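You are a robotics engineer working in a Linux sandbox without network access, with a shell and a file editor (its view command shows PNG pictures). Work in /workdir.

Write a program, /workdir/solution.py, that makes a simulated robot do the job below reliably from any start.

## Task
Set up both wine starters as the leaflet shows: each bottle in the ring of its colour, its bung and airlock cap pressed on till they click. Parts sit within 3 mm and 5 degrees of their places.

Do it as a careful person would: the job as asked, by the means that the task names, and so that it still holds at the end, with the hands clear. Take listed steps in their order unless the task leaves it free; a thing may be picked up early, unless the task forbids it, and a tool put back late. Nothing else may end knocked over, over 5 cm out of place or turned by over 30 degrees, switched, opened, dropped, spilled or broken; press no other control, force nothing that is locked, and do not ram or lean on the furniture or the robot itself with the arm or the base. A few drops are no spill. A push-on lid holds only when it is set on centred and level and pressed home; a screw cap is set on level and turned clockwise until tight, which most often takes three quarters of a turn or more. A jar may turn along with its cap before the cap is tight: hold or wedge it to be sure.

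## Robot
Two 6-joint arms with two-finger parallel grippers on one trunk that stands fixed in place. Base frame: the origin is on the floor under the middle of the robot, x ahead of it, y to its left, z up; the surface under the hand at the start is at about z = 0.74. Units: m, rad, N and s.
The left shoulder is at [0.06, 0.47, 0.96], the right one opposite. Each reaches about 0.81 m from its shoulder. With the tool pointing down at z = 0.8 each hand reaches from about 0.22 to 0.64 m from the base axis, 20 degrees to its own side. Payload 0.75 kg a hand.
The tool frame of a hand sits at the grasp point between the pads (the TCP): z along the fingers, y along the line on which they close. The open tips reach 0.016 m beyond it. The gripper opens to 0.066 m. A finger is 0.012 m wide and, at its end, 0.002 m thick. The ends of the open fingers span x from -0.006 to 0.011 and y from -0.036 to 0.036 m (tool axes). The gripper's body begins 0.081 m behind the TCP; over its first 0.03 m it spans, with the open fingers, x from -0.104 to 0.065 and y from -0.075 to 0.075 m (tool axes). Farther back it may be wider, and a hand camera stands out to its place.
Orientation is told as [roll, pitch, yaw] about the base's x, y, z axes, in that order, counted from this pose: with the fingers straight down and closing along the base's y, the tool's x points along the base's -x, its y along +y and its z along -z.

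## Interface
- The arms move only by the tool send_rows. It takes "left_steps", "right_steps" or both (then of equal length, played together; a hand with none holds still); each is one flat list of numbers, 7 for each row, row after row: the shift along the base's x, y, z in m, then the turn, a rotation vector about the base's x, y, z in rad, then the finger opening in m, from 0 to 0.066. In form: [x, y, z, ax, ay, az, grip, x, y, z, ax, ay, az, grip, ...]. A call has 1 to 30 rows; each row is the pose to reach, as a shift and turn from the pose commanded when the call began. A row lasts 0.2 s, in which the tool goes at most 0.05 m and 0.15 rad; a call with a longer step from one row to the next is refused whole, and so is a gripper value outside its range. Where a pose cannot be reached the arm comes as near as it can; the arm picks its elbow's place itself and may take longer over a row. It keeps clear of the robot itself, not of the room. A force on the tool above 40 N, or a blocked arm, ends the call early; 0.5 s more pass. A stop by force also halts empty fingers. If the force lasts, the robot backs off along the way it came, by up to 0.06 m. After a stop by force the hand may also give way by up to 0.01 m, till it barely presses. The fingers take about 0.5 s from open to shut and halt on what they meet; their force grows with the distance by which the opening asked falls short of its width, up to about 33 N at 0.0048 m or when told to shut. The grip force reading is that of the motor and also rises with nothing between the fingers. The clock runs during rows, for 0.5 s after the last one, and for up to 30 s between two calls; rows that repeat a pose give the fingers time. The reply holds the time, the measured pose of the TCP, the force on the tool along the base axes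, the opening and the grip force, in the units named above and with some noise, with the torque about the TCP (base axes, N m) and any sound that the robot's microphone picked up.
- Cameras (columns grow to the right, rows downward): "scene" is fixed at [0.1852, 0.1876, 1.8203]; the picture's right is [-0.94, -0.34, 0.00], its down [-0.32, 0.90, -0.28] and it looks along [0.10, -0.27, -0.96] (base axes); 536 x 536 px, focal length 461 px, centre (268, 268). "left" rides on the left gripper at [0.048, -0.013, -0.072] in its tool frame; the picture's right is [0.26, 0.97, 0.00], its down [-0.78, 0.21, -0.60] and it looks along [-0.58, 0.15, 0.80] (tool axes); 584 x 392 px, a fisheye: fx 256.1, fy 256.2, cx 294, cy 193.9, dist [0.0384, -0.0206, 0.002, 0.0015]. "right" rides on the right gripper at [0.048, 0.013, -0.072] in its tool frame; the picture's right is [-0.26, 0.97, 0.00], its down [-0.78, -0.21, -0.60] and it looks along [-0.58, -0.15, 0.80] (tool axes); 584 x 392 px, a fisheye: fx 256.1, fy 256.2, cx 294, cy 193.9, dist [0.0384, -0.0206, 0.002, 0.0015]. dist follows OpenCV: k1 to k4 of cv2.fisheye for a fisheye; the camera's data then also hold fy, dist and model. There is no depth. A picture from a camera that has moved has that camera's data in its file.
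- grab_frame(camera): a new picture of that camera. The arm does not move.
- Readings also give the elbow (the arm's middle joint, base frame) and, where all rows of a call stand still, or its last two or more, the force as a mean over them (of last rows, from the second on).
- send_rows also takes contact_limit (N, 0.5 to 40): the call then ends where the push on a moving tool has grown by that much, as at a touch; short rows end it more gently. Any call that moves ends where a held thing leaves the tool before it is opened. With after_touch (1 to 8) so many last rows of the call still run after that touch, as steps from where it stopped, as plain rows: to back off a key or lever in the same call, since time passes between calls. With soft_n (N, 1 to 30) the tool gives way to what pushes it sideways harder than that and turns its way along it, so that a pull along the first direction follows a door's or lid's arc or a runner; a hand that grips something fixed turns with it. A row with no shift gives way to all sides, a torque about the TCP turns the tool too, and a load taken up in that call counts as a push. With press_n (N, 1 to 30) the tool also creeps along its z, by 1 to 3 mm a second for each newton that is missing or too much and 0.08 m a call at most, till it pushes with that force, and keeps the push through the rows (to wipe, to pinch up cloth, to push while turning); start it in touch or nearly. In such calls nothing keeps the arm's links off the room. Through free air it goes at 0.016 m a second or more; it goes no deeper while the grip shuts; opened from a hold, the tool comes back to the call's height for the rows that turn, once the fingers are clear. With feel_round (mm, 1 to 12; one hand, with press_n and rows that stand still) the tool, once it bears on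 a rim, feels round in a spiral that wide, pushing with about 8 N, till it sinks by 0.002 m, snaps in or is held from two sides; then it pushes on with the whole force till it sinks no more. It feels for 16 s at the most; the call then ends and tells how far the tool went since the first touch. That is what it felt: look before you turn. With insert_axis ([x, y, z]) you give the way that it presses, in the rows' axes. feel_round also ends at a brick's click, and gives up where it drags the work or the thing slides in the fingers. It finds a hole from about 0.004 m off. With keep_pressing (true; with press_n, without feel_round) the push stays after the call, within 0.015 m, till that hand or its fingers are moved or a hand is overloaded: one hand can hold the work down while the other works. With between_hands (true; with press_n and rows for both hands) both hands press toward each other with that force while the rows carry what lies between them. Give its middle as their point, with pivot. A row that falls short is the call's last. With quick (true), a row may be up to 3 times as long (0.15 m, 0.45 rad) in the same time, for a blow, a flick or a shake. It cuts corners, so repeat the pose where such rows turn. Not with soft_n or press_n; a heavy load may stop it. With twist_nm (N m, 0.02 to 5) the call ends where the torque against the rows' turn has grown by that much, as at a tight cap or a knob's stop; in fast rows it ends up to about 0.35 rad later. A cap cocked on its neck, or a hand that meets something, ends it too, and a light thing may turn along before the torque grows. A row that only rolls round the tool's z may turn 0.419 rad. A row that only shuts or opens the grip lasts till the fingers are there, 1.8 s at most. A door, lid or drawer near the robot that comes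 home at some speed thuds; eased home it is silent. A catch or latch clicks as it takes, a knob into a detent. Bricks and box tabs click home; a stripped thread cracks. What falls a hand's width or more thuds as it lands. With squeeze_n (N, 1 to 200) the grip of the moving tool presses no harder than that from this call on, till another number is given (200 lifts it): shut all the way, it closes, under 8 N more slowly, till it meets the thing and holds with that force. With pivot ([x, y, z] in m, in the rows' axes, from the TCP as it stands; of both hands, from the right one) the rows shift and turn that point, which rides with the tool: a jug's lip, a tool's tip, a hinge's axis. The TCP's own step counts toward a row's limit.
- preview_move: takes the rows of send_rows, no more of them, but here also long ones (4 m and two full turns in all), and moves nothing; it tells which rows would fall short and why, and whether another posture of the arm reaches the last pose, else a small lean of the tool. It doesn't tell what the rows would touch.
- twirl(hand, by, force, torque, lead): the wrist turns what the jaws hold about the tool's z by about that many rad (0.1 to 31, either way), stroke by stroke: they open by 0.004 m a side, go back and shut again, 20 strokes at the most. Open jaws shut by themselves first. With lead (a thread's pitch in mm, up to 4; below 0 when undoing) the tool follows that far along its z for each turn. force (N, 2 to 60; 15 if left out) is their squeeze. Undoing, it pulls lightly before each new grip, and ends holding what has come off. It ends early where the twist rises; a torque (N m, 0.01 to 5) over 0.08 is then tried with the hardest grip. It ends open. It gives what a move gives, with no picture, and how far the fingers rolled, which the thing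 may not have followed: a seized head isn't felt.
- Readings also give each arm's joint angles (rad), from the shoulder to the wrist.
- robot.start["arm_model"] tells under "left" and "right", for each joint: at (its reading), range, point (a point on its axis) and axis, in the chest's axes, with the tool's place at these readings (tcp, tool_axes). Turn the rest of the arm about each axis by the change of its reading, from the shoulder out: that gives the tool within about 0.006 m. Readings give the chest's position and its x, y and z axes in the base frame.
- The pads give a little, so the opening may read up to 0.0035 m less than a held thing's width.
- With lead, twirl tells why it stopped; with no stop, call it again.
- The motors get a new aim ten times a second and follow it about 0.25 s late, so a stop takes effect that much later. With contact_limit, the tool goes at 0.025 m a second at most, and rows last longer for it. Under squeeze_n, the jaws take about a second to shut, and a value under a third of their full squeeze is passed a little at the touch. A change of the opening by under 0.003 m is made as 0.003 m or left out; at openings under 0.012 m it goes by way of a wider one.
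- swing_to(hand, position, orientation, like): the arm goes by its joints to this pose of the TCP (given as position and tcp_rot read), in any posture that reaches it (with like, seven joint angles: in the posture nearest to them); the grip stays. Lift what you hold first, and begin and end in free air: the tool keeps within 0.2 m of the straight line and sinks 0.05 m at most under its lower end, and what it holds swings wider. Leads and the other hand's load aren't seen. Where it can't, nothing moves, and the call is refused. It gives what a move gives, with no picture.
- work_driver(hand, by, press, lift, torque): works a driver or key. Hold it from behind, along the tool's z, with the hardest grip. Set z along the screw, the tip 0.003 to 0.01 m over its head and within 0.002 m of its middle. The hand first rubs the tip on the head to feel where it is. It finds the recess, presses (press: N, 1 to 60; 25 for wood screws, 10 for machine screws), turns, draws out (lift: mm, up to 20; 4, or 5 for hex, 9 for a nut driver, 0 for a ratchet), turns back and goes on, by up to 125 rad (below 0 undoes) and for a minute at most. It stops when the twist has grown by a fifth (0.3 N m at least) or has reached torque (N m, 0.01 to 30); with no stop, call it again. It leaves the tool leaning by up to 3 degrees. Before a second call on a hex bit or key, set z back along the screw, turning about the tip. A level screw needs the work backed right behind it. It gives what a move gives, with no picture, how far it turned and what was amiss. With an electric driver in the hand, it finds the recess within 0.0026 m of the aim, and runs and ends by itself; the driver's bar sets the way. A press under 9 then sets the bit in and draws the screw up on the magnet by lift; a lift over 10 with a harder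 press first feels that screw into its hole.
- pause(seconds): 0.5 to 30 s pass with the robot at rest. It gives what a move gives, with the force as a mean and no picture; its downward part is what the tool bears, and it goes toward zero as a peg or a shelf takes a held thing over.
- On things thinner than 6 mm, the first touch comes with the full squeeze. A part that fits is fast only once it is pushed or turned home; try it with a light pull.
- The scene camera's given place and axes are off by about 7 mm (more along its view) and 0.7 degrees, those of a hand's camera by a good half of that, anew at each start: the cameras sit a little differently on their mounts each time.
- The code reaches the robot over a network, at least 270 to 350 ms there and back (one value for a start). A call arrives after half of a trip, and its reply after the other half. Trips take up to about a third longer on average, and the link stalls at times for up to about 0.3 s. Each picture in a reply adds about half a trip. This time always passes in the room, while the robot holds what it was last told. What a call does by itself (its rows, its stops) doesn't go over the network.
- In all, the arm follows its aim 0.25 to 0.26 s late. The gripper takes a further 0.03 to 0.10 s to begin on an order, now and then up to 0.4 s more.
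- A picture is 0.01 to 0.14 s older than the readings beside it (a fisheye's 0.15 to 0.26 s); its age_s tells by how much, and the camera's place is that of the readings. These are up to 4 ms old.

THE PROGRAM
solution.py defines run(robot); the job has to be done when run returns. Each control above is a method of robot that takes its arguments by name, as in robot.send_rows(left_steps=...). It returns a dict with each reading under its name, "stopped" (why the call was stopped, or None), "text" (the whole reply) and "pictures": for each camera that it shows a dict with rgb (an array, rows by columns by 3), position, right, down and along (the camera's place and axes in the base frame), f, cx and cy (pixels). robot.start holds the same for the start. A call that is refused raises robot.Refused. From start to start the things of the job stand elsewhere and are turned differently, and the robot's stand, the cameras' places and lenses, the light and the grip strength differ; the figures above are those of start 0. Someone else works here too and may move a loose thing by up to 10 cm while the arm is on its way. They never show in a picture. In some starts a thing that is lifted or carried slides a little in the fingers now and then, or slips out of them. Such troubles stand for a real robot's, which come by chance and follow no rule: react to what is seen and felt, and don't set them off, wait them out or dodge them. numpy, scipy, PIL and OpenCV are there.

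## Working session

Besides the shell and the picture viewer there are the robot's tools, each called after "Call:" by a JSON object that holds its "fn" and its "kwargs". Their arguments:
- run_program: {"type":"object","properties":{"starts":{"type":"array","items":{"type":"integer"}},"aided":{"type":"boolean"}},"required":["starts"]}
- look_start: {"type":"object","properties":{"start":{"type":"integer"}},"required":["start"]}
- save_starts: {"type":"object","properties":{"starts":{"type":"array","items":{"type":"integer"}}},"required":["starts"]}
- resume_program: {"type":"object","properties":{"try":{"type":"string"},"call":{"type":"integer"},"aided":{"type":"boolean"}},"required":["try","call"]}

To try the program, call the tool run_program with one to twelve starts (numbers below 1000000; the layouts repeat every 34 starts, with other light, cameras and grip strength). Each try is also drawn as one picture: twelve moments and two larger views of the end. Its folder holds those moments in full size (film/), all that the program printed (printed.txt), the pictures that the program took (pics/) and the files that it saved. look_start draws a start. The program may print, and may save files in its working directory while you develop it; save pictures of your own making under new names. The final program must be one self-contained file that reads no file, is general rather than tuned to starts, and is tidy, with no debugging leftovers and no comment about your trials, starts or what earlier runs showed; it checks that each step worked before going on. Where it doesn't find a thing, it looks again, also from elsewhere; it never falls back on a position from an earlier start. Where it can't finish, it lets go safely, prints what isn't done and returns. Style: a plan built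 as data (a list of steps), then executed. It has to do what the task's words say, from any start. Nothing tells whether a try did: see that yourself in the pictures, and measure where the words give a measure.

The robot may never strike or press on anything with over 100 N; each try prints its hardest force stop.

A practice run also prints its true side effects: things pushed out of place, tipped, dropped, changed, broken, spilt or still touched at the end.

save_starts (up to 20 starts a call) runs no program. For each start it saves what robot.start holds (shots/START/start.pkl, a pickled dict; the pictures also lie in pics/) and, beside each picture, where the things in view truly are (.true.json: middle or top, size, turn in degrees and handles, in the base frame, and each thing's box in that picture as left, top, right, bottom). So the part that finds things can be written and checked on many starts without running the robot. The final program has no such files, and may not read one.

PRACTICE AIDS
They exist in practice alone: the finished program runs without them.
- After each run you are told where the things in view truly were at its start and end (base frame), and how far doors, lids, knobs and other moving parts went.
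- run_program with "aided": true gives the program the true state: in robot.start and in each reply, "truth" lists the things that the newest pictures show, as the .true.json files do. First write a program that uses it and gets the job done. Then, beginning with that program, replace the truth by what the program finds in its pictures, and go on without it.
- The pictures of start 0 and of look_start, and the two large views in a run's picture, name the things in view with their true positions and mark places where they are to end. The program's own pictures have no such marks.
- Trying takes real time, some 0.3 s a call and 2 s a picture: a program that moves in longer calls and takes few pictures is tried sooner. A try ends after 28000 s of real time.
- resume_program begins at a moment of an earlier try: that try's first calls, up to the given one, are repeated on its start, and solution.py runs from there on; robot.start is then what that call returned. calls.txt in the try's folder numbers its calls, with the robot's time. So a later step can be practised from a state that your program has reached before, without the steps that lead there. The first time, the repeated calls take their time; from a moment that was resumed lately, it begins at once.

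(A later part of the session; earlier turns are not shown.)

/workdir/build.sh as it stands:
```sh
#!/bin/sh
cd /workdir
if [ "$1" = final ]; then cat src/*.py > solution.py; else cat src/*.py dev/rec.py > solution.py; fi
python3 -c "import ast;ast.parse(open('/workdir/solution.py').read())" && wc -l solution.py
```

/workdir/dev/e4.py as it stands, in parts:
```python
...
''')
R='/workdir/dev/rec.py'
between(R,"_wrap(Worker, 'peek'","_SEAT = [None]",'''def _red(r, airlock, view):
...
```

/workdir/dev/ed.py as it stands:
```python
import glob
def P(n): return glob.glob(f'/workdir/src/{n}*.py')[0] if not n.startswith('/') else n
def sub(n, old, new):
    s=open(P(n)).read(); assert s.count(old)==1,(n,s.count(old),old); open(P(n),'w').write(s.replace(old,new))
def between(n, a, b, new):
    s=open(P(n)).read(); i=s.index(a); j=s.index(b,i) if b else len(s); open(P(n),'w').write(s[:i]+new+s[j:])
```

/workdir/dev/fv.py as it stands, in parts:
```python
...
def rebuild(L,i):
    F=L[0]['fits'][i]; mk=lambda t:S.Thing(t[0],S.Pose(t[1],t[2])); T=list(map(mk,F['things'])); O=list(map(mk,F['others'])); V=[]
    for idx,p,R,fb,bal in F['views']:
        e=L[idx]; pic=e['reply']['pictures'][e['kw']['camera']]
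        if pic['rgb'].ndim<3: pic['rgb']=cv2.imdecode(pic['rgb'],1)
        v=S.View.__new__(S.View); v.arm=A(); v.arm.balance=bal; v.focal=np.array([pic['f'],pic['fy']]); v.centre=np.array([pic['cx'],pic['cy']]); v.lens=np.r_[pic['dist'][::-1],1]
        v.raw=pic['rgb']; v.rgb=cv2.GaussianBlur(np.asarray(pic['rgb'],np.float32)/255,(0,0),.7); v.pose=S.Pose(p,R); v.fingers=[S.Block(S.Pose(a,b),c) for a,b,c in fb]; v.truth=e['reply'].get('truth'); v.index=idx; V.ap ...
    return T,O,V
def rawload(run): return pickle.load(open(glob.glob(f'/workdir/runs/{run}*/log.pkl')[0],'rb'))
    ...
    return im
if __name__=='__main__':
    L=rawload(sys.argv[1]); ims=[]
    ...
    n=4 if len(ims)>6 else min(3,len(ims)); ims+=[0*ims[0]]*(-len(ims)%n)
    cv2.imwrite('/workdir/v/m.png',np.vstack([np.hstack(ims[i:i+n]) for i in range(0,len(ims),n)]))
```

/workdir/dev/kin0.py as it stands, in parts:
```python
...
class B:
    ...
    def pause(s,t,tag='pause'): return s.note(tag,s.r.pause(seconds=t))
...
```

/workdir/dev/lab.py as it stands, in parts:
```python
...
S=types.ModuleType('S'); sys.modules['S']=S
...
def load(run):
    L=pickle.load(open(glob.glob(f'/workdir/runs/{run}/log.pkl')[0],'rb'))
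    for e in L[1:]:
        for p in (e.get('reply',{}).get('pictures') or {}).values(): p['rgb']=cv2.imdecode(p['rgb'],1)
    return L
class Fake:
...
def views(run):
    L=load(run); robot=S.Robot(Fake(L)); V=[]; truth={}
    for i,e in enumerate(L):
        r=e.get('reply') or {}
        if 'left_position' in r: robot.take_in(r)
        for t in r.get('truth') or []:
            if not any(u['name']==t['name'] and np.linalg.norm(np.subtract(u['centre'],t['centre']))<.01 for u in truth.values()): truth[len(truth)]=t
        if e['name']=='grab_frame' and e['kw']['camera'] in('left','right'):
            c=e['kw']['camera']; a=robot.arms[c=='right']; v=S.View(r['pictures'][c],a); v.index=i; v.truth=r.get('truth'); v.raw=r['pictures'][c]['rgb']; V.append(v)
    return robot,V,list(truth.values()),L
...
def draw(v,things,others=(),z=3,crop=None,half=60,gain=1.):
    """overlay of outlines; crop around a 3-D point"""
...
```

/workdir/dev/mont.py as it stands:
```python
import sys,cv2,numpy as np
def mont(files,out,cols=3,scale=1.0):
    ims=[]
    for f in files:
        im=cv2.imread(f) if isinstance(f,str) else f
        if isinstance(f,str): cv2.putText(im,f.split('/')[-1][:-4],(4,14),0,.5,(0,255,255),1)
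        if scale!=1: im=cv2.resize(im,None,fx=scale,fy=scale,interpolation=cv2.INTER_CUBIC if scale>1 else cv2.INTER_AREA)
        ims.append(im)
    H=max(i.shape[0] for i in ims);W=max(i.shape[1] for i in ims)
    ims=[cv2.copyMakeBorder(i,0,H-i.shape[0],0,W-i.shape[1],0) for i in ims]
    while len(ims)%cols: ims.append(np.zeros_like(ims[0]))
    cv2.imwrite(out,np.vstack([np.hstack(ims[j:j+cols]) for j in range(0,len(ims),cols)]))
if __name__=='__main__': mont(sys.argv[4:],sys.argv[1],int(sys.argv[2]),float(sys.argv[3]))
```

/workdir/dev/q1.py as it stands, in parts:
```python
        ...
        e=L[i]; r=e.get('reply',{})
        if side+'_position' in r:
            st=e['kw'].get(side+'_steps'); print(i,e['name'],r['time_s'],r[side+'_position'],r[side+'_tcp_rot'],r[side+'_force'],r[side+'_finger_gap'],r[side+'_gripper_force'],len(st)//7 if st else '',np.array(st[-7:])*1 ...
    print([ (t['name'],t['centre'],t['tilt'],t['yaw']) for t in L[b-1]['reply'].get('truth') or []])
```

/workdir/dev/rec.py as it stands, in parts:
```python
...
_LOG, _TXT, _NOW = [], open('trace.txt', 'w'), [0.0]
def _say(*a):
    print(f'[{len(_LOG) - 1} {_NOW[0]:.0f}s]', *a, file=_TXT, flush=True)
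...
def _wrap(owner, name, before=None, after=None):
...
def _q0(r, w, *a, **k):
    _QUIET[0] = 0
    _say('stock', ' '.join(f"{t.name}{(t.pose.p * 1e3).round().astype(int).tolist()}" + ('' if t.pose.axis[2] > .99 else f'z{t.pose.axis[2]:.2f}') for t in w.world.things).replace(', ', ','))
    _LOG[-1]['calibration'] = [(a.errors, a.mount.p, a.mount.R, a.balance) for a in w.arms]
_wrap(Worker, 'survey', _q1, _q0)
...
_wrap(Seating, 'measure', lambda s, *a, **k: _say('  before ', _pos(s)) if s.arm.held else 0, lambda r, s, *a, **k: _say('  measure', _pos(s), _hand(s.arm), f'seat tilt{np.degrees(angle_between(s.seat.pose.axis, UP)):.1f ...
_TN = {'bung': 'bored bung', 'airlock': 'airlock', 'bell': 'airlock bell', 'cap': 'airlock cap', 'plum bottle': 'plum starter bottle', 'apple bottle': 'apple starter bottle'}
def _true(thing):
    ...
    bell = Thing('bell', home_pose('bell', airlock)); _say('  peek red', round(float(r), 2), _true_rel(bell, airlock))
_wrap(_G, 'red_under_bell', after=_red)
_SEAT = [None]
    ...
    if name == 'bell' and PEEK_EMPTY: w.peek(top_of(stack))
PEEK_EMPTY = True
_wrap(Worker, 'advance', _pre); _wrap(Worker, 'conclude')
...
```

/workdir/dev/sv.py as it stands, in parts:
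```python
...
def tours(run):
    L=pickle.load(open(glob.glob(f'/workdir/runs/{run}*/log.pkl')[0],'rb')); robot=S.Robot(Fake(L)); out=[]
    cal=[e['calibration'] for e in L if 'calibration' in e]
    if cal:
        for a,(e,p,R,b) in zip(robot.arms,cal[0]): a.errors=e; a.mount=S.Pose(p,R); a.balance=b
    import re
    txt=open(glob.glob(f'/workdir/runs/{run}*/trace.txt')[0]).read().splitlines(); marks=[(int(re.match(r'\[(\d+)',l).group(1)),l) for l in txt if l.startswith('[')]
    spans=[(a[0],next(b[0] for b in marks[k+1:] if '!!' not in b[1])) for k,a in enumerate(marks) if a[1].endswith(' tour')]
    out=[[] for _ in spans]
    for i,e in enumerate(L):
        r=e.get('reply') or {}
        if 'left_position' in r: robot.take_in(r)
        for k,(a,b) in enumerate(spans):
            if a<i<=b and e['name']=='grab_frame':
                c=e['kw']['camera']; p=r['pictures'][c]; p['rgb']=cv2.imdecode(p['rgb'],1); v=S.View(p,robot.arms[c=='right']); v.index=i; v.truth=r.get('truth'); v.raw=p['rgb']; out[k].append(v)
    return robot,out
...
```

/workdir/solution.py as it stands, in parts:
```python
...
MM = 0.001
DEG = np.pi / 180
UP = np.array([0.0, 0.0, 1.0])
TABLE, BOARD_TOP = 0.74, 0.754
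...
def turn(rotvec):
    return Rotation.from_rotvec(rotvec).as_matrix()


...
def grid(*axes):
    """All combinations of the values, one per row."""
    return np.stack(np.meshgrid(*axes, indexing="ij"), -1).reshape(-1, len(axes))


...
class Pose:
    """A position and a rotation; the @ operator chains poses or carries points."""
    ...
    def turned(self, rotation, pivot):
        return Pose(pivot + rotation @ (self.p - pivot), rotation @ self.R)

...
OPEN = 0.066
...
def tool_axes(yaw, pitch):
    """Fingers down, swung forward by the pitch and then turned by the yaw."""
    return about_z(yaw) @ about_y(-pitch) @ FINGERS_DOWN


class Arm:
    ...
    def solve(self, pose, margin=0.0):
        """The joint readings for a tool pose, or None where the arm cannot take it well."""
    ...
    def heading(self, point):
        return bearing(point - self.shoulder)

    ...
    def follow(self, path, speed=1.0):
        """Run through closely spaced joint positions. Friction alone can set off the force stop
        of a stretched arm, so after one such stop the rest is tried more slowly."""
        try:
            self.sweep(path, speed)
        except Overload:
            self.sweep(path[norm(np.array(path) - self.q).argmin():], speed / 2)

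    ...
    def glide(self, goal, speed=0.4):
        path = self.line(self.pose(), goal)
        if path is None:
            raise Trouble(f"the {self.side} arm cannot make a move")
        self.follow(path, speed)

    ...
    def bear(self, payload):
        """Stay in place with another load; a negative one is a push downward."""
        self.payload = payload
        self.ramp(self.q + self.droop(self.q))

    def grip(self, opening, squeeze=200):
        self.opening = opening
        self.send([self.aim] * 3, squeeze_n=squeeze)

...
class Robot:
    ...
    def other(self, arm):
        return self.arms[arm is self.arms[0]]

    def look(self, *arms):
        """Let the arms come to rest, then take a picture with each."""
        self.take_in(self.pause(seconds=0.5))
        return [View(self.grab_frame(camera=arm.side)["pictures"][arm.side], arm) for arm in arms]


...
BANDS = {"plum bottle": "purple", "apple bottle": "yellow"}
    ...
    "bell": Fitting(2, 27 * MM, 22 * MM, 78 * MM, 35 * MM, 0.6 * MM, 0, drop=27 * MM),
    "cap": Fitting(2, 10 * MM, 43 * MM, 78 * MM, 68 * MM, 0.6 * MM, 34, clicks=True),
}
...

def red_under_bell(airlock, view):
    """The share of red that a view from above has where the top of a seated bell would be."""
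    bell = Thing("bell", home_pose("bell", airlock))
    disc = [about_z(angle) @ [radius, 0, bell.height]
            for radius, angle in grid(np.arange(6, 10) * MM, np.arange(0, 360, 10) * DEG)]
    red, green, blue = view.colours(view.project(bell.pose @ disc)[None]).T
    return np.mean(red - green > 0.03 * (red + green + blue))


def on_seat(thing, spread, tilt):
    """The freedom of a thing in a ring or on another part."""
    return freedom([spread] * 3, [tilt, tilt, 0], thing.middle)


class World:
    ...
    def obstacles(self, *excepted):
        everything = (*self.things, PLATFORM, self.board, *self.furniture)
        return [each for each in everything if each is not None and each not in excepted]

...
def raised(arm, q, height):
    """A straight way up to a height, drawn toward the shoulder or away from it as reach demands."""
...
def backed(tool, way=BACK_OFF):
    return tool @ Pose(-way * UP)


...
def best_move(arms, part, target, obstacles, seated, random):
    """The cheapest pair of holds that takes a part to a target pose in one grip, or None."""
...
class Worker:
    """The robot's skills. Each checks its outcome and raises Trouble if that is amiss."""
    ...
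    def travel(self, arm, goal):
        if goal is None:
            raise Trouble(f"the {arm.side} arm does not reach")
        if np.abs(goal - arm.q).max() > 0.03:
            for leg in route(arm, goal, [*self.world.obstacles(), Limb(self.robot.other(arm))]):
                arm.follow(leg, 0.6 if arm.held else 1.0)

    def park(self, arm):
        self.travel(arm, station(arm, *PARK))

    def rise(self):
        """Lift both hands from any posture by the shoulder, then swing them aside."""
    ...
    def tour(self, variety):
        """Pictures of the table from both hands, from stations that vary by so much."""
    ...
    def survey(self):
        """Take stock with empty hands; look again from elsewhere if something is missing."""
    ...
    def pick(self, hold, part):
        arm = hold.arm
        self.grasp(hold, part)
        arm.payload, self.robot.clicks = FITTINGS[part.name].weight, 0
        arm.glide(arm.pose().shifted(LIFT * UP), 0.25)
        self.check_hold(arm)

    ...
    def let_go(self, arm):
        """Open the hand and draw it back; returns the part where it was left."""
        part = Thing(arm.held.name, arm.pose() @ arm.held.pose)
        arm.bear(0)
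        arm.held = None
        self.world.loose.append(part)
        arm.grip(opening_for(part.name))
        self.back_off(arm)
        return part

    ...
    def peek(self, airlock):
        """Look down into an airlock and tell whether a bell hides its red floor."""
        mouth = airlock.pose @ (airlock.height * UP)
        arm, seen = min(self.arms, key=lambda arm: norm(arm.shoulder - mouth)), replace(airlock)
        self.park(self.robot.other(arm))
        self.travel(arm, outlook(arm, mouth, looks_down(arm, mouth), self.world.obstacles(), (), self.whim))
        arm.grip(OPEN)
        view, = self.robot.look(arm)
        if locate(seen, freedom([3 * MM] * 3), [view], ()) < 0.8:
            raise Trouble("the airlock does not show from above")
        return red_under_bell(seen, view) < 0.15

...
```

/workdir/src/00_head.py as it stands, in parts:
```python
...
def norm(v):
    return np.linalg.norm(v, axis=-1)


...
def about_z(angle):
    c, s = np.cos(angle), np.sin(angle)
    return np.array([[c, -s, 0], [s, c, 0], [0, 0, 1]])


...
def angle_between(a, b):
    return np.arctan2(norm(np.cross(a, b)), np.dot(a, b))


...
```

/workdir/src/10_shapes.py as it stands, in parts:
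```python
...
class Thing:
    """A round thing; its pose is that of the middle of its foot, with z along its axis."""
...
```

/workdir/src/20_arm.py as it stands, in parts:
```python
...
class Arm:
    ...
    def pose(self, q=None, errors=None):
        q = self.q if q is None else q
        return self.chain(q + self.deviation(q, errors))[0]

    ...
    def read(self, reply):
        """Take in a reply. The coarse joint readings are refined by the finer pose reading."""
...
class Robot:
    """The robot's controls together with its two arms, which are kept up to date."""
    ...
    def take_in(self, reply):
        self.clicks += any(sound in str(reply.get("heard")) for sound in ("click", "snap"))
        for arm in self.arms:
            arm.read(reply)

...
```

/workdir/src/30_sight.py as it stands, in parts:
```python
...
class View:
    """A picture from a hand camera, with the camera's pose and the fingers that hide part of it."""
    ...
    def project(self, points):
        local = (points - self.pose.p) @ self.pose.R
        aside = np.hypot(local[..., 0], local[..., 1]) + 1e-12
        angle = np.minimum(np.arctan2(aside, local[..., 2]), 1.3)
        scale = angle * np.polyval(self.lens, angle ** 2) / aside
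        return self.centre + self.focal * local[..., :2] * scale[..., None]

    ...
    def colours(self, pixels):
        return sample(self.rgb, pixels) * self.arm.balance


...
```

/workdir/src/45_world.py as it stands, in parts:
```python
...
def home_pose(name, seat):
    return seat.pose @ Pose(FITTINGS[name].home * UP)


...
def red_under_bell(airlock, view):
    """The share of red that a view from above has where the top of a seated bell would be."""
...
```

View /workdir/runs/022_start1/film.png

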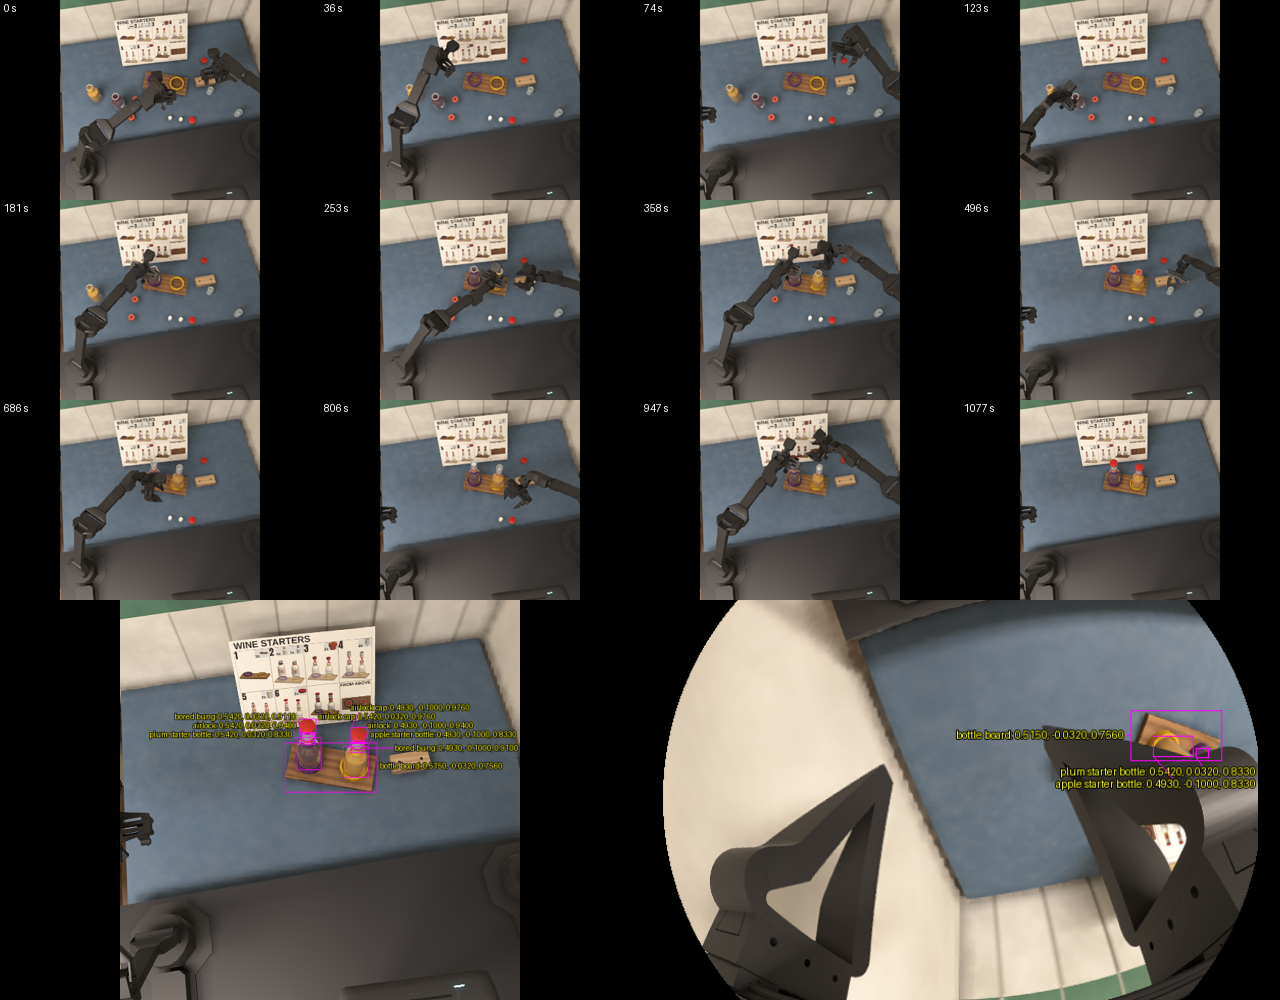

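```bash
cd /workdir/dev; cat > q3.py <<'EOF'
from fv import *
import re
for run in sys.argv[1:]:
    L=rawload(run); txt=open(glob.glob(f'/workdir/runs/{run}*/trace.txt')[0]).read().splitlines(); part=None
    for k,l in enumerate(txt):
        if 'PICK' in l: part=l.split()[3]; side='left' if ' left ' in l else 'right'
        if part=='bell' and l.endswith('let_go'):
            i=int(re.match(r'\[(\d+)',l).group(1)); print(run,side,txt[k-1][:60])
            for j in range(i-1,i+5):
                r=L[j]['reply']; T=r.get('truth') or []
                al=[t for t in T if t['name']=='airlock' and t['centre'][2]>.9]; b=[t for t in T if t['name']=='airlock bell' and t['centre'][2]>.9 and side+'_position' in r and S.norm(np.subtract(t['centre'],r[side+'_position']))<.12]
                if b and al:
                    b=min(b,key=lambda t:S.norm(np.subtract(t['centre'],r[side+'_position']))); a=min(al,key=lambda t:S.norm(np.subtract(t['centre'],b['centre'])))
                    print('   ',j,np.subtract(b['centre'],a['centre'])*1e3,b['tilt'],a['tilt'],np.array(r[side+'_position'])*1e3,r[side+'_tcp_rot'],r[side+'_finger_gap'])
EOF
python3 q3.py 022_start1 022_start0; grep -n 'peek red' -B1 ../runs/022_start[01]/trace.txt | grep fit | cut -c1-90
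```

```text
022_start1 left [437 761s]       step [-0.1  0.3 60.4] ang0.2 load 0 fz 3 ga
    436 [ 1. -2. 39.] 2 1 [541.7  37.7 997.3] [-0.063, -0.716, -0.606] 0.0216
    437 [ 1.  0. 37.] 2 1 [541.6  39.1 995.5] [-0.054, -0.712, -0.613] 0.0216
    438 [ 2.  1. 37.] 2 1 [542.   39.8 995.4] [-0.047, -0.71, -0.618] 0.0216
    439 [ 2.  0. 11.] 1 1 [542.2  39.4 995.3] [-0.051, -0.716, -0.616] 0.0437
    440 [ 2.  0. 11.] 1 1 [ 504.    72.3 1050. ] [-0.049, -0.717, -0.616] 0.0437
    441 [ 2.  0. 11.] 1 1 [ 503.4   71.9 1049.9] [-0.049, -0.716, -0.616] 0.0437
022_start1 right [497 876s]       step [-0.1 -0.3 60.1] ang0.6 load 0 fz 2 ga
    496 [ 1.  1. 38.] 3 0 [ 489.9 -101.8  999.8] [-0.007, -0.551, 0.695] 0.0216
    497 [ 0.  0. 36.] 4 0 [ 489.6 -102.2  998. ] [-0.009, -0.545, 0.694] 0.0216
    498 [ 0.  0. 36.] 4 0 [ 489.3 -102.4  997.6] [-0.007, -0.543, 0.693] 0.0216
    499 [ 1.  0. 11.] 0 0 [ 490.  -102.3  998. ] [-0.011, -0.546, 0.695] 0.0437
    500 [ 1.  0. 11.] 0 0 [ 460.1 -127.8 1059.4] [-0.007, -0.539, 0.693] 0.0437
    501 [ 1.  0. 11.] 0 0 [ 460.1 -128.2 1059.9] [-0.007, -0.539, 0.693] 0.0437
022_start0 right [425 710s]       step [-0.3 -0.1 61.6] ang0.3 load 0 fz 5 ga
    424 [ 0.  0. 40.] 2 0 [ 332.7  -87.2 1003.7] [0.007, -0.608, 0.893] 0.0216
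    425 [ 0. -1. 37.] 2 0 [ 332.5  -87.6 1000.9] [0.007, -0.606, 0.892] 0.0216
    426 [ 0. -1. 37.] 3 0 [ 332.   -87.6 1000.5] [0.011, -0.604, 0.887] 0.0216
    427 [ 1.  0. 11.] 0 0 [ 332.6  -87.2 1001. ] [0.009, -0.607, 0.89] 0.0435
    428 [ 1.  0. 11.] 0 0 [ 305.3 -120.8 1061.6] [0.014, -0.602, 0.889] 0.0435
022_start0 left [477 803s]       step [-0.2  0.6 58.8] ang0.5 load 0 fz -1 g
    476 [ 0. -2. 35.] 1 0 [458.3 -19.1 995.5] [0.051, -0.562, -0.923] 0.0217
    477 [ 0.  0. 34.] 1 0 [458.9 -17.4 994.9] [0.054, -0.559, -0.925] 0.0217
    478 [ 1. -1. 35.] 1 0 [459.5 -17.7 995.4] [0.056, -0.562, -0.927] 0.0217
    479 [ 1. -1. 11.] 0 0 [459.2 -17.8 995.1] [0.054, -0.562, -0.927] 0.0437
    480 [ 1. -1. 11.] 0 0 [ 433.4   16.3 1055.3] [0.054, -0.564, -0.922] 0.0437
../runs/022_start0/trace.txt-312-[379 636s]     fit 54 airlock:2.1
../runs/022_start0/trace.txt-360-[433 730s]     fit 63 airlock:1.9
../runs/022_start0/trace.txt-363-[437 736s]     fit 64 airlock:2.0
../runs/022_start0/trace.txt-405-[485 822s]     fit 73 airlock:2.0
../runs/022_start1/trace.txt-314-[388 678s]     fit 54 airlock:1.6
../runs/022_start1/trace.txt-363-[445 780s]     fit 63 airlock:1.6
../runs/022_start1/trace.txt-366-[450 796s]     fit 64 airlock:2.0
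../runs/022_start1/trace.txt-414-[505 897s]     fit 73 airlock:1.9
```

```bash
cd /workdir/dev; cat > pk.py <<'EOF'
"""tiles of all overhead looks in some runs"""
from fv import *
import re
def peeks(runs):
    for run in runs:
        L=rawload(run); txt=open(glob.glob(f'/workdir/runs/{run}*/trace.txt')[0]).read().splitlines()
        for k,l in enumerate(txt):
            if 'peek red' in l:
                T,O,V=rebuild(L,int(txt[k-1].split('fit')[1].split()[0])); yield run,T[0],V[0],'TRUE' in l,l
if __name__=='__main__':
    ims=[]
    for run,al,v,full,l in peeks(sys.argv[1:]):
        c=al.pose@[0,0,.07]; half=int(.024/S.norm(c-v.pose.p)*256); im=cv2.resize(draw(v,[],z=4,crop=c,half=half,gain=1.3),(260,260))
        cv2.putText(im,f'{run[:3]}/{run[9:]} {S.red_under_bell(al,v):.2f} dip{90-np.degrees(S.angle_between(v.pose.p-c,S.UP)):.0f}',(4,16),0,.5,(255,255,0),1); ims.append(im)
    n=4 if len(ims)<=8 else 6; ims+=[0*ims[0]]*(-len(ims)%n)
    cv2.imwrite('/workdir/v/m.png',np.vstack([np.hstack(ims[i:i+n]) for i in range(0,len(ims),n)]))
EOF
python3 pk.py 022_start1 022_start0
```

```text
(no output)
```

View /workdir/v/m.png

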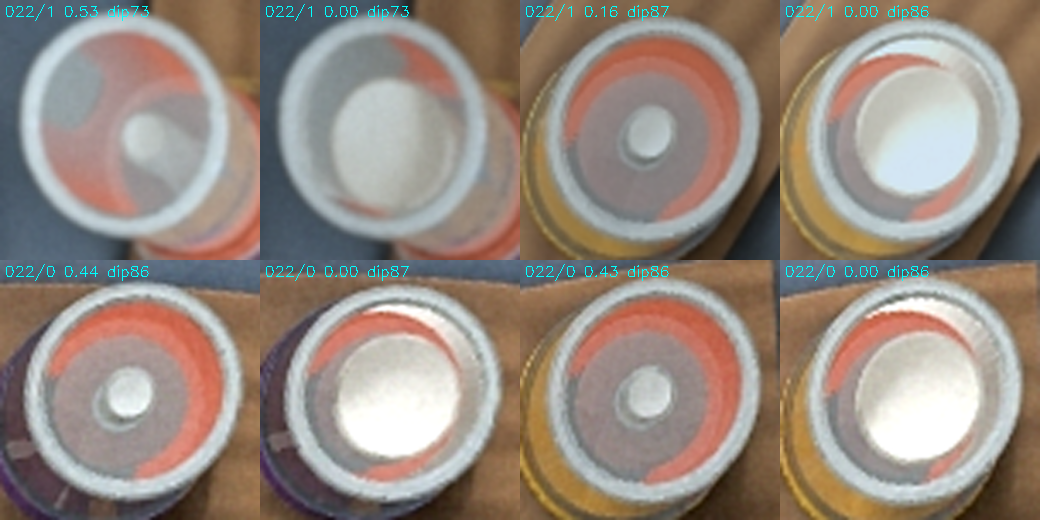

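```bash
cd /workdir/dev; cat > q4.py <<'EOF'
from pk import *
def feat(al,v):
    bell=S.Thing('bell',S.home_pose('bell',al)); out=[]
    for radii in ((0.5,1.5,2.5),(6,7,8,9)):
        d=[S.about_z(a)@[r*1e-3,0,bell.height] for r in radii for a in np.arange(0,360,10)*S.DEG]
        r,g,b=v.colours(v.project(bell.pose@d)[None]).T; out.append((np.median((r-g)/(r+g+b)),np.median((r-g)/(r+g+b)),np.median(g)))
    return np.r_[out[0][0]*100,out[1][0]*100,out[1][2]/out[0][2]]
for run,al,v,full,l in peeks(['022_start1','022_start0']): print(full,feat(al,v))
L=rawload('021_start1')
for i in (57,67,69,72):
    F=L[0]['fits'][i]; F['things']=[]; T,O,V=rebuild(L,i); print(i,feat(O[0],V[0]))
EOF
python3 q4.py
```

```text
False [-1.35  3.9   0.74]
True [-0.93 -0.6   0.95]
False [-1.63  2.15  0.71]
True [-2.62 -1.23  0.94]
False [-1.05  2.81  0.68]
True [0.11 0.2  0.95]
False [-0.85  2.83  0.68]
True [0.24 0.31 0.92]
57 [-0.8   1.59  0.9 ]
67 [0.96 0.48 1.33]
69 [0.43 0.44 1.  ]
72 [0.41 0.47 1.01]
```

```bash
cd /workdir/dev; cat > e6.py <<'EOF'
from ed import *
between('45','def red_under_bell(','def on_seat(','''def bell_shows(airlock, view):
    """Whether a view from above has the white top of a bell round the tube, not the reddish floor."""
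    bell = Thing("bell", home_pose("bell", airlock))

    def redness(*radii):
        circles = [about_z(angle) @ [radius * MM, 0, bell.height] for radius, angle in grid(radii, np.arange(36) * 10 * DEG)]
        red, green, blue = view.colours(view.project(bell.pose @ circles)[None]).T
        return np.median((red - green) / (red + green + blue))

    return redness(6, 7, 8, 9) - redness(1, 2) / 2 < 0.01


''')
sub('60','red_under_bell(seen, view) < 0.15','bell_shows(seen, view)')
sub('45','78 * MM, 68 * MM','78 * MM, 69 * MM')
sub('60','''        arm.bear(0)
        arm.held = None''','''        if arm.payload:
            arm.bear(0)
        arm.held = None''')
R='/workdir/dev/rec.py'
sub(R,"_wrap(_G, 'red_under_bell'","_wrap(_G, 'bell_shows'")
sub(R,"PEEK_EMPTY = True","PEEK_EMPTY = False")
EOF
python3 e6.py; cat > drop.py <<'EOF'


def _drops(controls):
    w = Worker(controls); w.survey(); rnd = np.random.default_rng(int(w.arms[0].q[0] * 1e4) % 1000)
    parts = sorted(w.world.loose, key=lambda t: t.name in BANDS)
    for part in parts:
        try:
            ob = w.world.obstacles(part); ch = best_move(w.arms, part, part.pose, (ob, ob), True, w.whim)
            arm = ch.pick.arm; w.pick(ch.pick, part); h = rnd.uniform(0.05, 0.2) * (0.6 if part.name in BANDS else 1)
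            q = raised(arm, arm.q, arm.pose().p[2] + h)
            if q: arm.follow(q, 0.6)
            arm.glide(arm.pose().turned(turn(np.r_[rnd.normal(size=2) * 0.15, 0]), arm.pose().p))
        except Trouble as e: _say('skip', e)
        for arm in w.arms:
            if arm.held:
                name = arm.held.name; z = (arm.pose() @ arm.held.pose).p[2]
                arm.held, arm.payload = None, 0; arm.grip(OPEN); w.robot.pause(seconds=2); w.robot.look(arm)
                _say('DROPPED', name, f'from {z - TABLE:.2f}', [(t['centre'], t['tilt']) for t in _LOG[-1]['reply']['truth'] if t['name'] == _TN[name]])
    w.rise(); views = w.tour(0) + w.tour(1)
    truth = {(t['name'], tuple(np.round(t['centre'], 2))): t for e in _LOG[-90:] for t in e.get('reply', {}).get('truth') or []}
    w.world.loose = [Thing('plum bottle', Pose(np.r_[t['centre'][:2], TABLE])) for t in truth.values() if 'starter bottle' in t['name']]
    for t in truth.values():
        if t['name'] in _TN.values():
            c = np.array(t['centre']); _say('FINAL', t['name'], t['centre'], t['tilt'], t['yaw'])
            if t['tilt'] < 10 and t['name'] not in ('airlock cap', 'airlock bell'): continue
            arm = min(w.arms, key=lambda a: norm(a.shoulder - c))
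            for pitch, back, yaw in ((35, .075, 0), (35, .02, 0), (5, .05, 1.0)):
                try:
                    w.park(w.robot.other(arm)); axes = tool_axes(arm.heading(c) + yaw, pitch * DEG)
                    w.travel(arm, arm.solve(backed(Pose(c + 0.02 * UP, axes), back + .04 * ('starter' in t['name'])))); w.robot.look(arm); _say('CLOSE', t['name'], t['centre'], t['tilt'], t['yaw'])
                except Trouble as e: _say('skip', e)
_run = _drops
EOF
cd ..; ./build.sh; cat dev/drop.py >> solution.py
```

```text
1938 solution.py
```

Call:
{"fn": "run_program", "kwargs": {"starts": [5,8,10,14], "aided": true}}

```text
start 5: the program ran to its end; ended at 808 s after 441 calls; force stops 0; side effects: none; picture: runs/023_start5/film.png
truly, at the start (base frame, m): bottle board middle [0.453, 0.029, 0.756], turned -89.0 degrees; plum starter bottle middle [0.368, 0.302, 0.819], turned 18.0 degrees; airlock middle [0.558, -0.121, 0.779], turned -160.0 degrees; airlock bell middle [0.302, -0.339, 0.755], turned -165.0 degrees; apple starter bottle middle [0.6, 0.017, 0.819], turned -158.0 degrees; airlock middle [0.428, -0.156, 0.779], turned 133.0 degrees; airlock bell middle [0.397, -0.316, 0.755], turned -112.0 degrees; bored bung middle [0.546, 0.264, 0.754], turned -89.0 degrees; airlock cap middle [0.318, -0.04, 0.746], turned 15.0 degrees; bored bung middle [0.29, 0.045, 0.754], turned 57.0 degrees; airlock cap middle [0.62, -0.193, 0.746], turned 48.0 degrees; drilled block middle [0.535, -0.275, 0.754], turned -90.0 degrees
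truly, at the end (base frame, m): bottle board middle [0.453, 0.029, 0.756], turned -89.0 degrees; plum starter bottle middle [0.514, 0.322, 0.771], turned 110.0 degrees; airlock middle [0.532, -0.029, 0.757], turned -179.0 degrees; airlock bell middle [0.416, -0.133, 0.755], turned -169.0 degrees; apple starter bottle middle [0.636, 0.088, 0.771], turned 139.0 degrees; airlock middle [0.488, -0.144, 0.758], turned 103.0 degrees; airlock bell middle [0.306, -0.402, 0.751], turned 167.0 degrees; bored bung middle [0.379, 0.19, 0.757], turned 31.0 degrees; airlock cap middle [0.315, -0.036, 0.746], turned 28.0 degrees; bored bung middle [0.407, 0.047, 0.771], turned 77.0 degrees; airlock cap middle [0.611, -0.198, 0.746], turned 48.0 degrees

start 8: the program ran to its end; ended at 763 s after 405 calls; force stops 0; side effects: none; picture: runs/023_start8/film.png
truly, at the start (base frame, m): bottle board middle [0.34, 0.018, 0.756], turned -94.0 degrees; plum starter bottle middle [0.531, 0.388, 0.819], turned -28.0 degrees; airlock middle [0.473, -0.145, 0.779], turned 73.0 degrees; airlock bell middle [0.264, -0.41, 0.755], turned 57.0 degrees; apple starter bottle middle [0.491, 0.212, 0.819], turned 163.0 degrees; airlock middle [0.485, 0.069, 0.779], turned -74.0 degrees; airlock bell middle [0.546, -0.425, 0.755], turned -66.0 degrees; bored bung middle [0.341, 0.264, 0.754], turned -4.0 degrees; airlock cap middle [0.263, -0.333, 0.746], turned 172.0 degrees; bored bung middle [0.214, 0.003, 0.754], turned -95.0 degrees; airlock cap middle [0.525, -0.262, 0.746], turned 149.0 degrees; drilled block middle [0.435, -0.275, 0.754], turned -90.0 degrees
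truly, at the end (base frame, m): bottle board middle [0.34, 0.018, 0.756], turned -94.0 degrees; plum starter bottle middle [0.389, 0.474, 0.774], turned 96.0 degrees; airlock middle [0.47, -0.098, 0.758], turned 3.0 degrees; airlock bell middle [0.191, -0.322, 0.751], turned 43.0 degrees; apple starter bottle middle [0.449, 0.243, 0.819], turned 164.0 degrees; airlock middle [0.485, 0.069, 0.779], turned -74.0 degrees; bored bung middle [0.341, 0.265, 0.754], turned -5.0 degrees; airlock cap middle [0.263, -0.331, 0.746], turned -75.0 degrees; bored bung middle [0.298, 0.186, 0.757], turned -94.0 degrees; airlock cap middle [0.507, -0.252, 0.746], turned 149.0 degrees; drilled block middle [0.435, -0.275, 0.754], turned -90.0 degrees; starters leaflet middle [0.708, 0.068, 0.873], turned -97.0 degrees

start 10: the program ran to its end; ended at 764 s after 424 calls; force stops 0; side effects: none; picture: runs/023_start10/film.png
truly, at the start (base frame, m): bottle board middle [0.393, 0.014, 0.756], turned -82.0 degrees; plum starter bottle middle [0.534, 0.185, 0.819], turned 15.0 degrees; airlock middle [0.482, -0.169, 0.779], turned 176.0 degrees; airlock bell middle [0.267, -0.155, 0.755], turned 45.0 degrees; apple starter bottle middle [0.408, 0.32, 0.819], turned 12.0 degrees; airlock middle [0.307, -0.34, 0.779], turned 67.0 degrees; airlock bell middle [0.535, -0.091, 0.755], turned -53.0 degrees; bored bung middle [0.237, 0.29, 0.754], turned 102.0 degrees; airlock cap middle [0.219, 0.034, 0.746], turned 138.0 degrees; bored bung middle [0.245, 0.103, 0.754], turned -178.0 degrees; airlock cap middle [0.533, -0.325, 0.746], turned 47.0 degrees; drilled block middle [0.435, -0.275, 0.754], turned -90.0 degrees; starters leaflet middle [0.71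, -0.103, 0.873], turned -91.0 degrees
truly, at the end (base frame, m): bottle board middle [0.393, 0.012, 0.756], turned -82.0 degrees; plum starter bottle middle [0.492, 0.324, 0.771], turned 18.0 degrees; airlock middle [0.426, -0.162, 0.758], turned -97.0 degrees; airlock bell middle [0.268, -0.008, 0.751], turned 137.0 degrees; apple starter bottle middle [0.422, 0.174, 0.783], turned -6.0 degrees; airlock middle [0.307, -0.34, 0.779], turned 64.0 degrees; airlock bell middle [0.482, -0.297, 0.751], turned -117.0 degrees; bored bung middle [0.45, 0.484, 0.757], turned 130.0 degrees; airlock cap middle [0.202, 0.059, 0.746], turned 138.0 degrees; bored bung middle [0.228, 0.202, 0.754], turned -177.0 degrees; airlock cap middle [0.517, -0.339, 0.746], turned 46.0 degrees; drilled block middle [0.435, -0.275, 0.754], turned -90.0 degrees; starters leaflet middle [0.71, -0.103, 0.873], turned -91.0 degrees

start 14: the program ran to its end; ended at 698 s after 396 calls; force stops 0; side effects: starter bell0 on the floor; picture: runs/023_start14/film.png
truly, at the start (base frame, m): bottle board middle [0.392, 0.056, 0.756], turned 103.0 degrees; plum starter bottle middle [0.615, 0.08, 0.819], turned 143.0 degrees; airlock middle [0.517, -0.14, 0.779], turned 125.0 degrees; airlock bell middle [0.287, -0.187, 0.755], turned -2.0 degrees; apple starter bottle middle [0.587, 0.197, 0.819], turned 170.0 degrees; airlock middle [0.65, -0.245, 0.779], turned 8.0 degrees; airlock bell middle [0.54, -0.069, 0.755], turned 173.0 degrees; bored bung middle [0.566, 0.282, 0.754], turned 134.0 degrees; airlock cap middle [0.365, -0.269, 0.746], turned 133.0 degrees; bored bung middle [0.443, 0.266, 0.754], turned -9.0 degrees; airlock cap middle [0.437, -0.416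, 0.746], turned -97.0 degrees; drilled block middle [0.535, -0.275, 0.754], turned -90.0 degrees
truly, at the end (base frame, m):
```

```bash
cd /workdir; for r in runs/023_*; do echo $r; grep 'FINAL\|skip\|left the tool' $r/trace.txt | cut -d' ' -f3- | cut -c1-90 | tr '\n' ';'; echo; grep DROPPED $r/trace.txt | sed 's/.*DROPPED //; s/ \[.*//' | tr '\n' ';'; echo; done; cd dev; cat > cl.py <<'EOF'
"""close views of dropped parts"""
from lab import *
import re
def closes(run):
    L=pickle.load(open(glob.glob(f'/workdir/runs/{run}*/log.pkl')[0],'rb')); robot=S.Robot(Fake(L)); cal=[e['calibration'] for e in L if 'calibration' in e][0]
    for a,(e,p,R,b) in zip(robot.arms,cal): a.errors=e; a.mount=S.Pose(p,R); a.balance=b
    marks={}
    for l in open(glob.glob(f'/workdir/runs/{run}*/trace.txt')[0]):
        m=re.match(r'\[(\d+) .*CLOSE (.*) (\[.*\]) (\S+) (\S+)',l)
        if m: marks[int(m.group(1))]=(m.group(2),np.array(eval(m.group(3))),float(m.group(4)),float(m.group(5)))
    for i,e in enumerate(L):
        r=e.get('reply') or {}
        if 'left_position' in r: robot.take_in(r)
        if i in marks:
            c=e['kw']['camera']; p=r['pictures'][c]; p['rgb']=cv2.imdecode(p['rgb'],1); v=S.View(p,robot.arms[c=='right']); v.index=i; v.raw=p['rgb']; yield v,marks[i]
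RUNS=['023_start5','023_start8','023_start10','023_start14']
if __name__=='__main__':
    ims=[]
    for run in RUNS:
        for v,(n,c,tilt,yaw) in closes(run):
            if n==sys.argv[1] and tilt>=float(sys.argv[2]):
                half=int(float(sys.argv[3])*1e-3/S.norm(c-v.pose.p)*256); im=cv2.resize(draw(v,[],z=3,crop=c,half=half,gain=1.2),(200,200))[::-1,::-1].copy()
                cv2.putText(im,f'{run[9:]} t{tilt:.0f}',(4,16),0,.5,(255,255,0),1); ims.append(im)
    n=6; ims+=[0*ims[0]]*(-len(ims)%n)
    cv2.imwrite('/workdir/v/m.png',np.vstack([np.hstack(ims[i:i+n]) for i in range(0,len(ims),n)]))
EOF
python3 cl.py 'airlock bell' 0 26
```

```text
runs/023_start10
skip the bung is not where it was;skip the airlock is not in the hand as it should be;FINAL plum starter bottle [0.492, 0.324, 0.771] 92 18.0;skip the left arm does not reach;skip the left arm does not reach;FINAL airlock [0.426, -0.162, 0.758] 90 -97.0;skip the right arm does not reach;skip the right arm does not reach;FINAL airlock bell [0.268, -0.008, 0.751] 89 137.0;skip the right arm does not reach;skip the right arm does not reach;FINAL apple starter bottle [0.422, 0.174, 0.783] 82 -6.0;skip the left arm does not reach;skip the left arm does not reach;FINAL airlock [0.307, -0.34, 0.779] 0 64.0;FINAL airlock bell [0.482, -0.297, 0.751] 89 -117.0;skip the right arm does not reach;skip the right arm does not reach;FINAL bored bung [0.45, 0.484, 0.757] 68 130.0;skip the left arm does not reach;skip the left arm does not reach;FINAL airlock cap [0.202, 0.059, 0.746] 0 138.0;skip the left arm does not reach;skip the left arm does not reach;skip the left arm was out of reach;FINAL bored bung [0.228, 0.202, 0.754] 0 -177.0;FINAL airlock cap [0.517, -0.339, 0.746] 0 46.0;skip the right arm does not reach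;skip the right arm does not reach;
bung from 0.21;airlock from 0.04;airlock from 0.10;bell from 0.16;bell from 0.20;cap from 0.24;cap from 0.19;plum bottle from 0.16;apple bottle from 0.13;
runs/023_start14

bung from 0.21;bung from 0.24;airlock from 0.10;airlock from 0.13;bell from 0.14;bell from 0.24;cap from 0.10;cap from 0.15;plum bottle from 0.09;apple bottle from 0.10;
runs/023_start5
FINAL plum starter bottle [0.514, 0.322, 0.771] 92 110.0;skip the left arm does not reach;skip the left arm does not reach;FINAL airlock [0.532, -0.029, 0.757] 90 -179.0;skip the right arm does not reach;FINAL airlock bell [0.416, -0.133, 0.755] 0 -169.0;skip the right arm does not reach;skip the right arm does not reach;FINAL apple starter bottle [0.636, 0.088, 0.771] 92 139.0;skip the left arm does not reach;FINAL airlock [0.488, -0.144, 0.758] 90 103.0;skip the right arm does not reach;skip the right arm does not reach;FINAL airlock bell [0.306, -0.402, 0.751] 89 167.0;skip the right arm does not reach;skip the right arm does not reach;FINAL bored bung [0.379, 0.19, 0.757] 68 31.0;skip the left arm does not reach;skip the left arm does not reach;FINAL airlock cap [0.315, -0.036, 0.746] 0 28.0;skip the right arm does not reach;skip the right arm does not reach;FINAL bored bung [0.407, 0.047, 0.771] 68 77.0;skip the left arm does not reach;skip the left arm does not reach;FINAL airlock cap [0.611, -0.198, 0.746] 0 48.0;skip the right arm does not reach;skip the right arm does not reach;skip the right arm does not reach;
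bung from 0.11;bung from 0.15;airlock from 0.24;airlock from 0.12;bell from 0.15;bell from 0.18;cap from 0.13;cap from 0.11;plum bottle from 0.13;apple bottle from 0.07;
runs/023_start8
skip the airlock is not where it was;FINAL plum starter bottle [0.389, 0.474, 0.774] 90 96.0;skip the left arm does not reach;skip the left arm does not reach;FINAL airlock [0.47, -0.098, 0.758] 90 3.0;skip the right arm does not reach;skip the right arm does not reach;FINAL airlock bell [0.191, -0.322, 0.751] 89 43.0;skip the right arm does not reach;skip the right arm does not reach;skip the right arm was out of reach;FINAL apple starter bottle [0.449, 0.243, 0.819] 0 164.0;FINAL airlock [0.485, 0.069, 0.779] 0 -74.0;FINAL airlock bell [0.546, -0.444, 0.751] 89 7.0;skip the right arm does not reach;skip the right arm does not reach;FINAL bored bung [0.341, 0.265, 0.754] 0 -5.0;FINAL airlock cap [0.263, -0.331, 0.746] 180 -75.0;skip the right arm does not reach;skip the right arm does not reach;FINAL bored bung [0.298, 0.186, 0.757] 68 -94.0;skip the left arm does not reach;skip the left arm does not reach;FINAL airlock cap [0.507, -0.252, 0.746] 0 149.0;skip the right arm does not reach;skip the right arm does not reach;
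bung from 0.14;bung from 0.19;airlock from 0.21;bell from 0.11;bell from 0.15;cap from 0.18;cap from 0.21;plum bottle from 0.11;apple bottle from 0.16;
```

View /workdir/v/m.png

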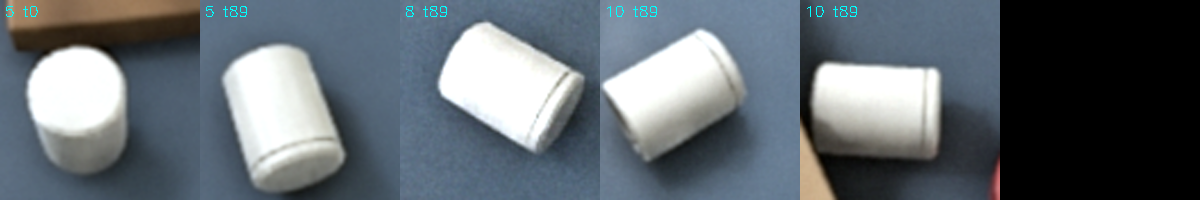

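```bash
cd /workdir; tail -8 runs/023_start14/trace.txt | cut -c1-250; cat runs/023_start14/printed.txt | tail -5; grep -B12 'airlock is not in the hand' runs/023_start10/trace.txt | cut -c1-150 | head -14; grep -h 'out of reach' runs/023*/trace.txt | grep '!!' | cut -c1-300; grep -B4 -h "not where it was" runs/023_start8/trace.txt runs/023_start10/trace.txt | grep -v skip | cut -c1-150
```

```text
[292 518s]   hold pad-on-part h137.7 r0.7 tilt0.1 gap38.4
[295 523s]     fit 49 apple bottle:1.7
[295 523s]   hold pad-on-part h137.5 r0.8 tilt0.4 gap38.4
[301 534s] DROPPED apple bottle from 0.10 []
[301 534s]   rise
[305 541s]   tour
[355 628s]   tour
[396 697s] end; cpu 17
[90 165s] PICK airlock right cost 0.3 pitch 27 [ 301.  -341.3  738.2]
[96 182s]     fit 8 airlock:1.8
[96 182s]   found [ 301.8 -341.2  737.2] tilt0.7
[99 186s]     fit 9 airlock:1.5
[99 186s]   found [ 301.4 -341.2  737.9] tilt0.7
[102 190s]     fit 10 airlock:1.1
[102 190s]   found [ 302.2 -341.5  738.9] tilt0.6
[103 192s]       step miss [-0.2  0.1 -0.8]
[106 196s]     fit 11 airlock:1.1
[106 196s]   hold pad-on-part h56.4 r0.9 tilt0.3 gap33.6
[109 201s]     fit 12 airlock:0.4
[109 201s]     fit 13 airlock:0.5
[109 201s] TROUBLE in check_hold : the airlock is not in the hand as it should be
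[109 201s] skip the airlock is not in the hand as it should be
[419 752s]    !! {'left hand out of reach, approached as far as the arm can': "row 6 (row 6: the arm would meet the robot's body; short by 0.004 m and 0.0 rad)"}
[390 728s]    !! {'right hand out of reach, approached as far as the arm can': "row 14 (row 14: the arm would meet the robot's body; short by 0.02 m and 0.0 rad)"}
[136 265s]   found [491.9  68.  738.6] tilt0.5
[139 270s]     fit 16 airlock:1.4
[139 270s]   found [490.7  67.9 738.8] tilt0.7
[142 274s]     fit 17 airlock:1.0
[142 274s] TROUBLE in find_again : the airlock is not where it was
--
[59 115s]   found [240.9 103.2 740.5] tilt1.1
[62 119s]     fit 1 bung:1.5
[62 119s]   found [241.8 103.3 741.3] tilt1.3
[65 123s]     fit 2 bung:0.0
[65 123s] TROUBLE in find_again : the bung is not where it was
```

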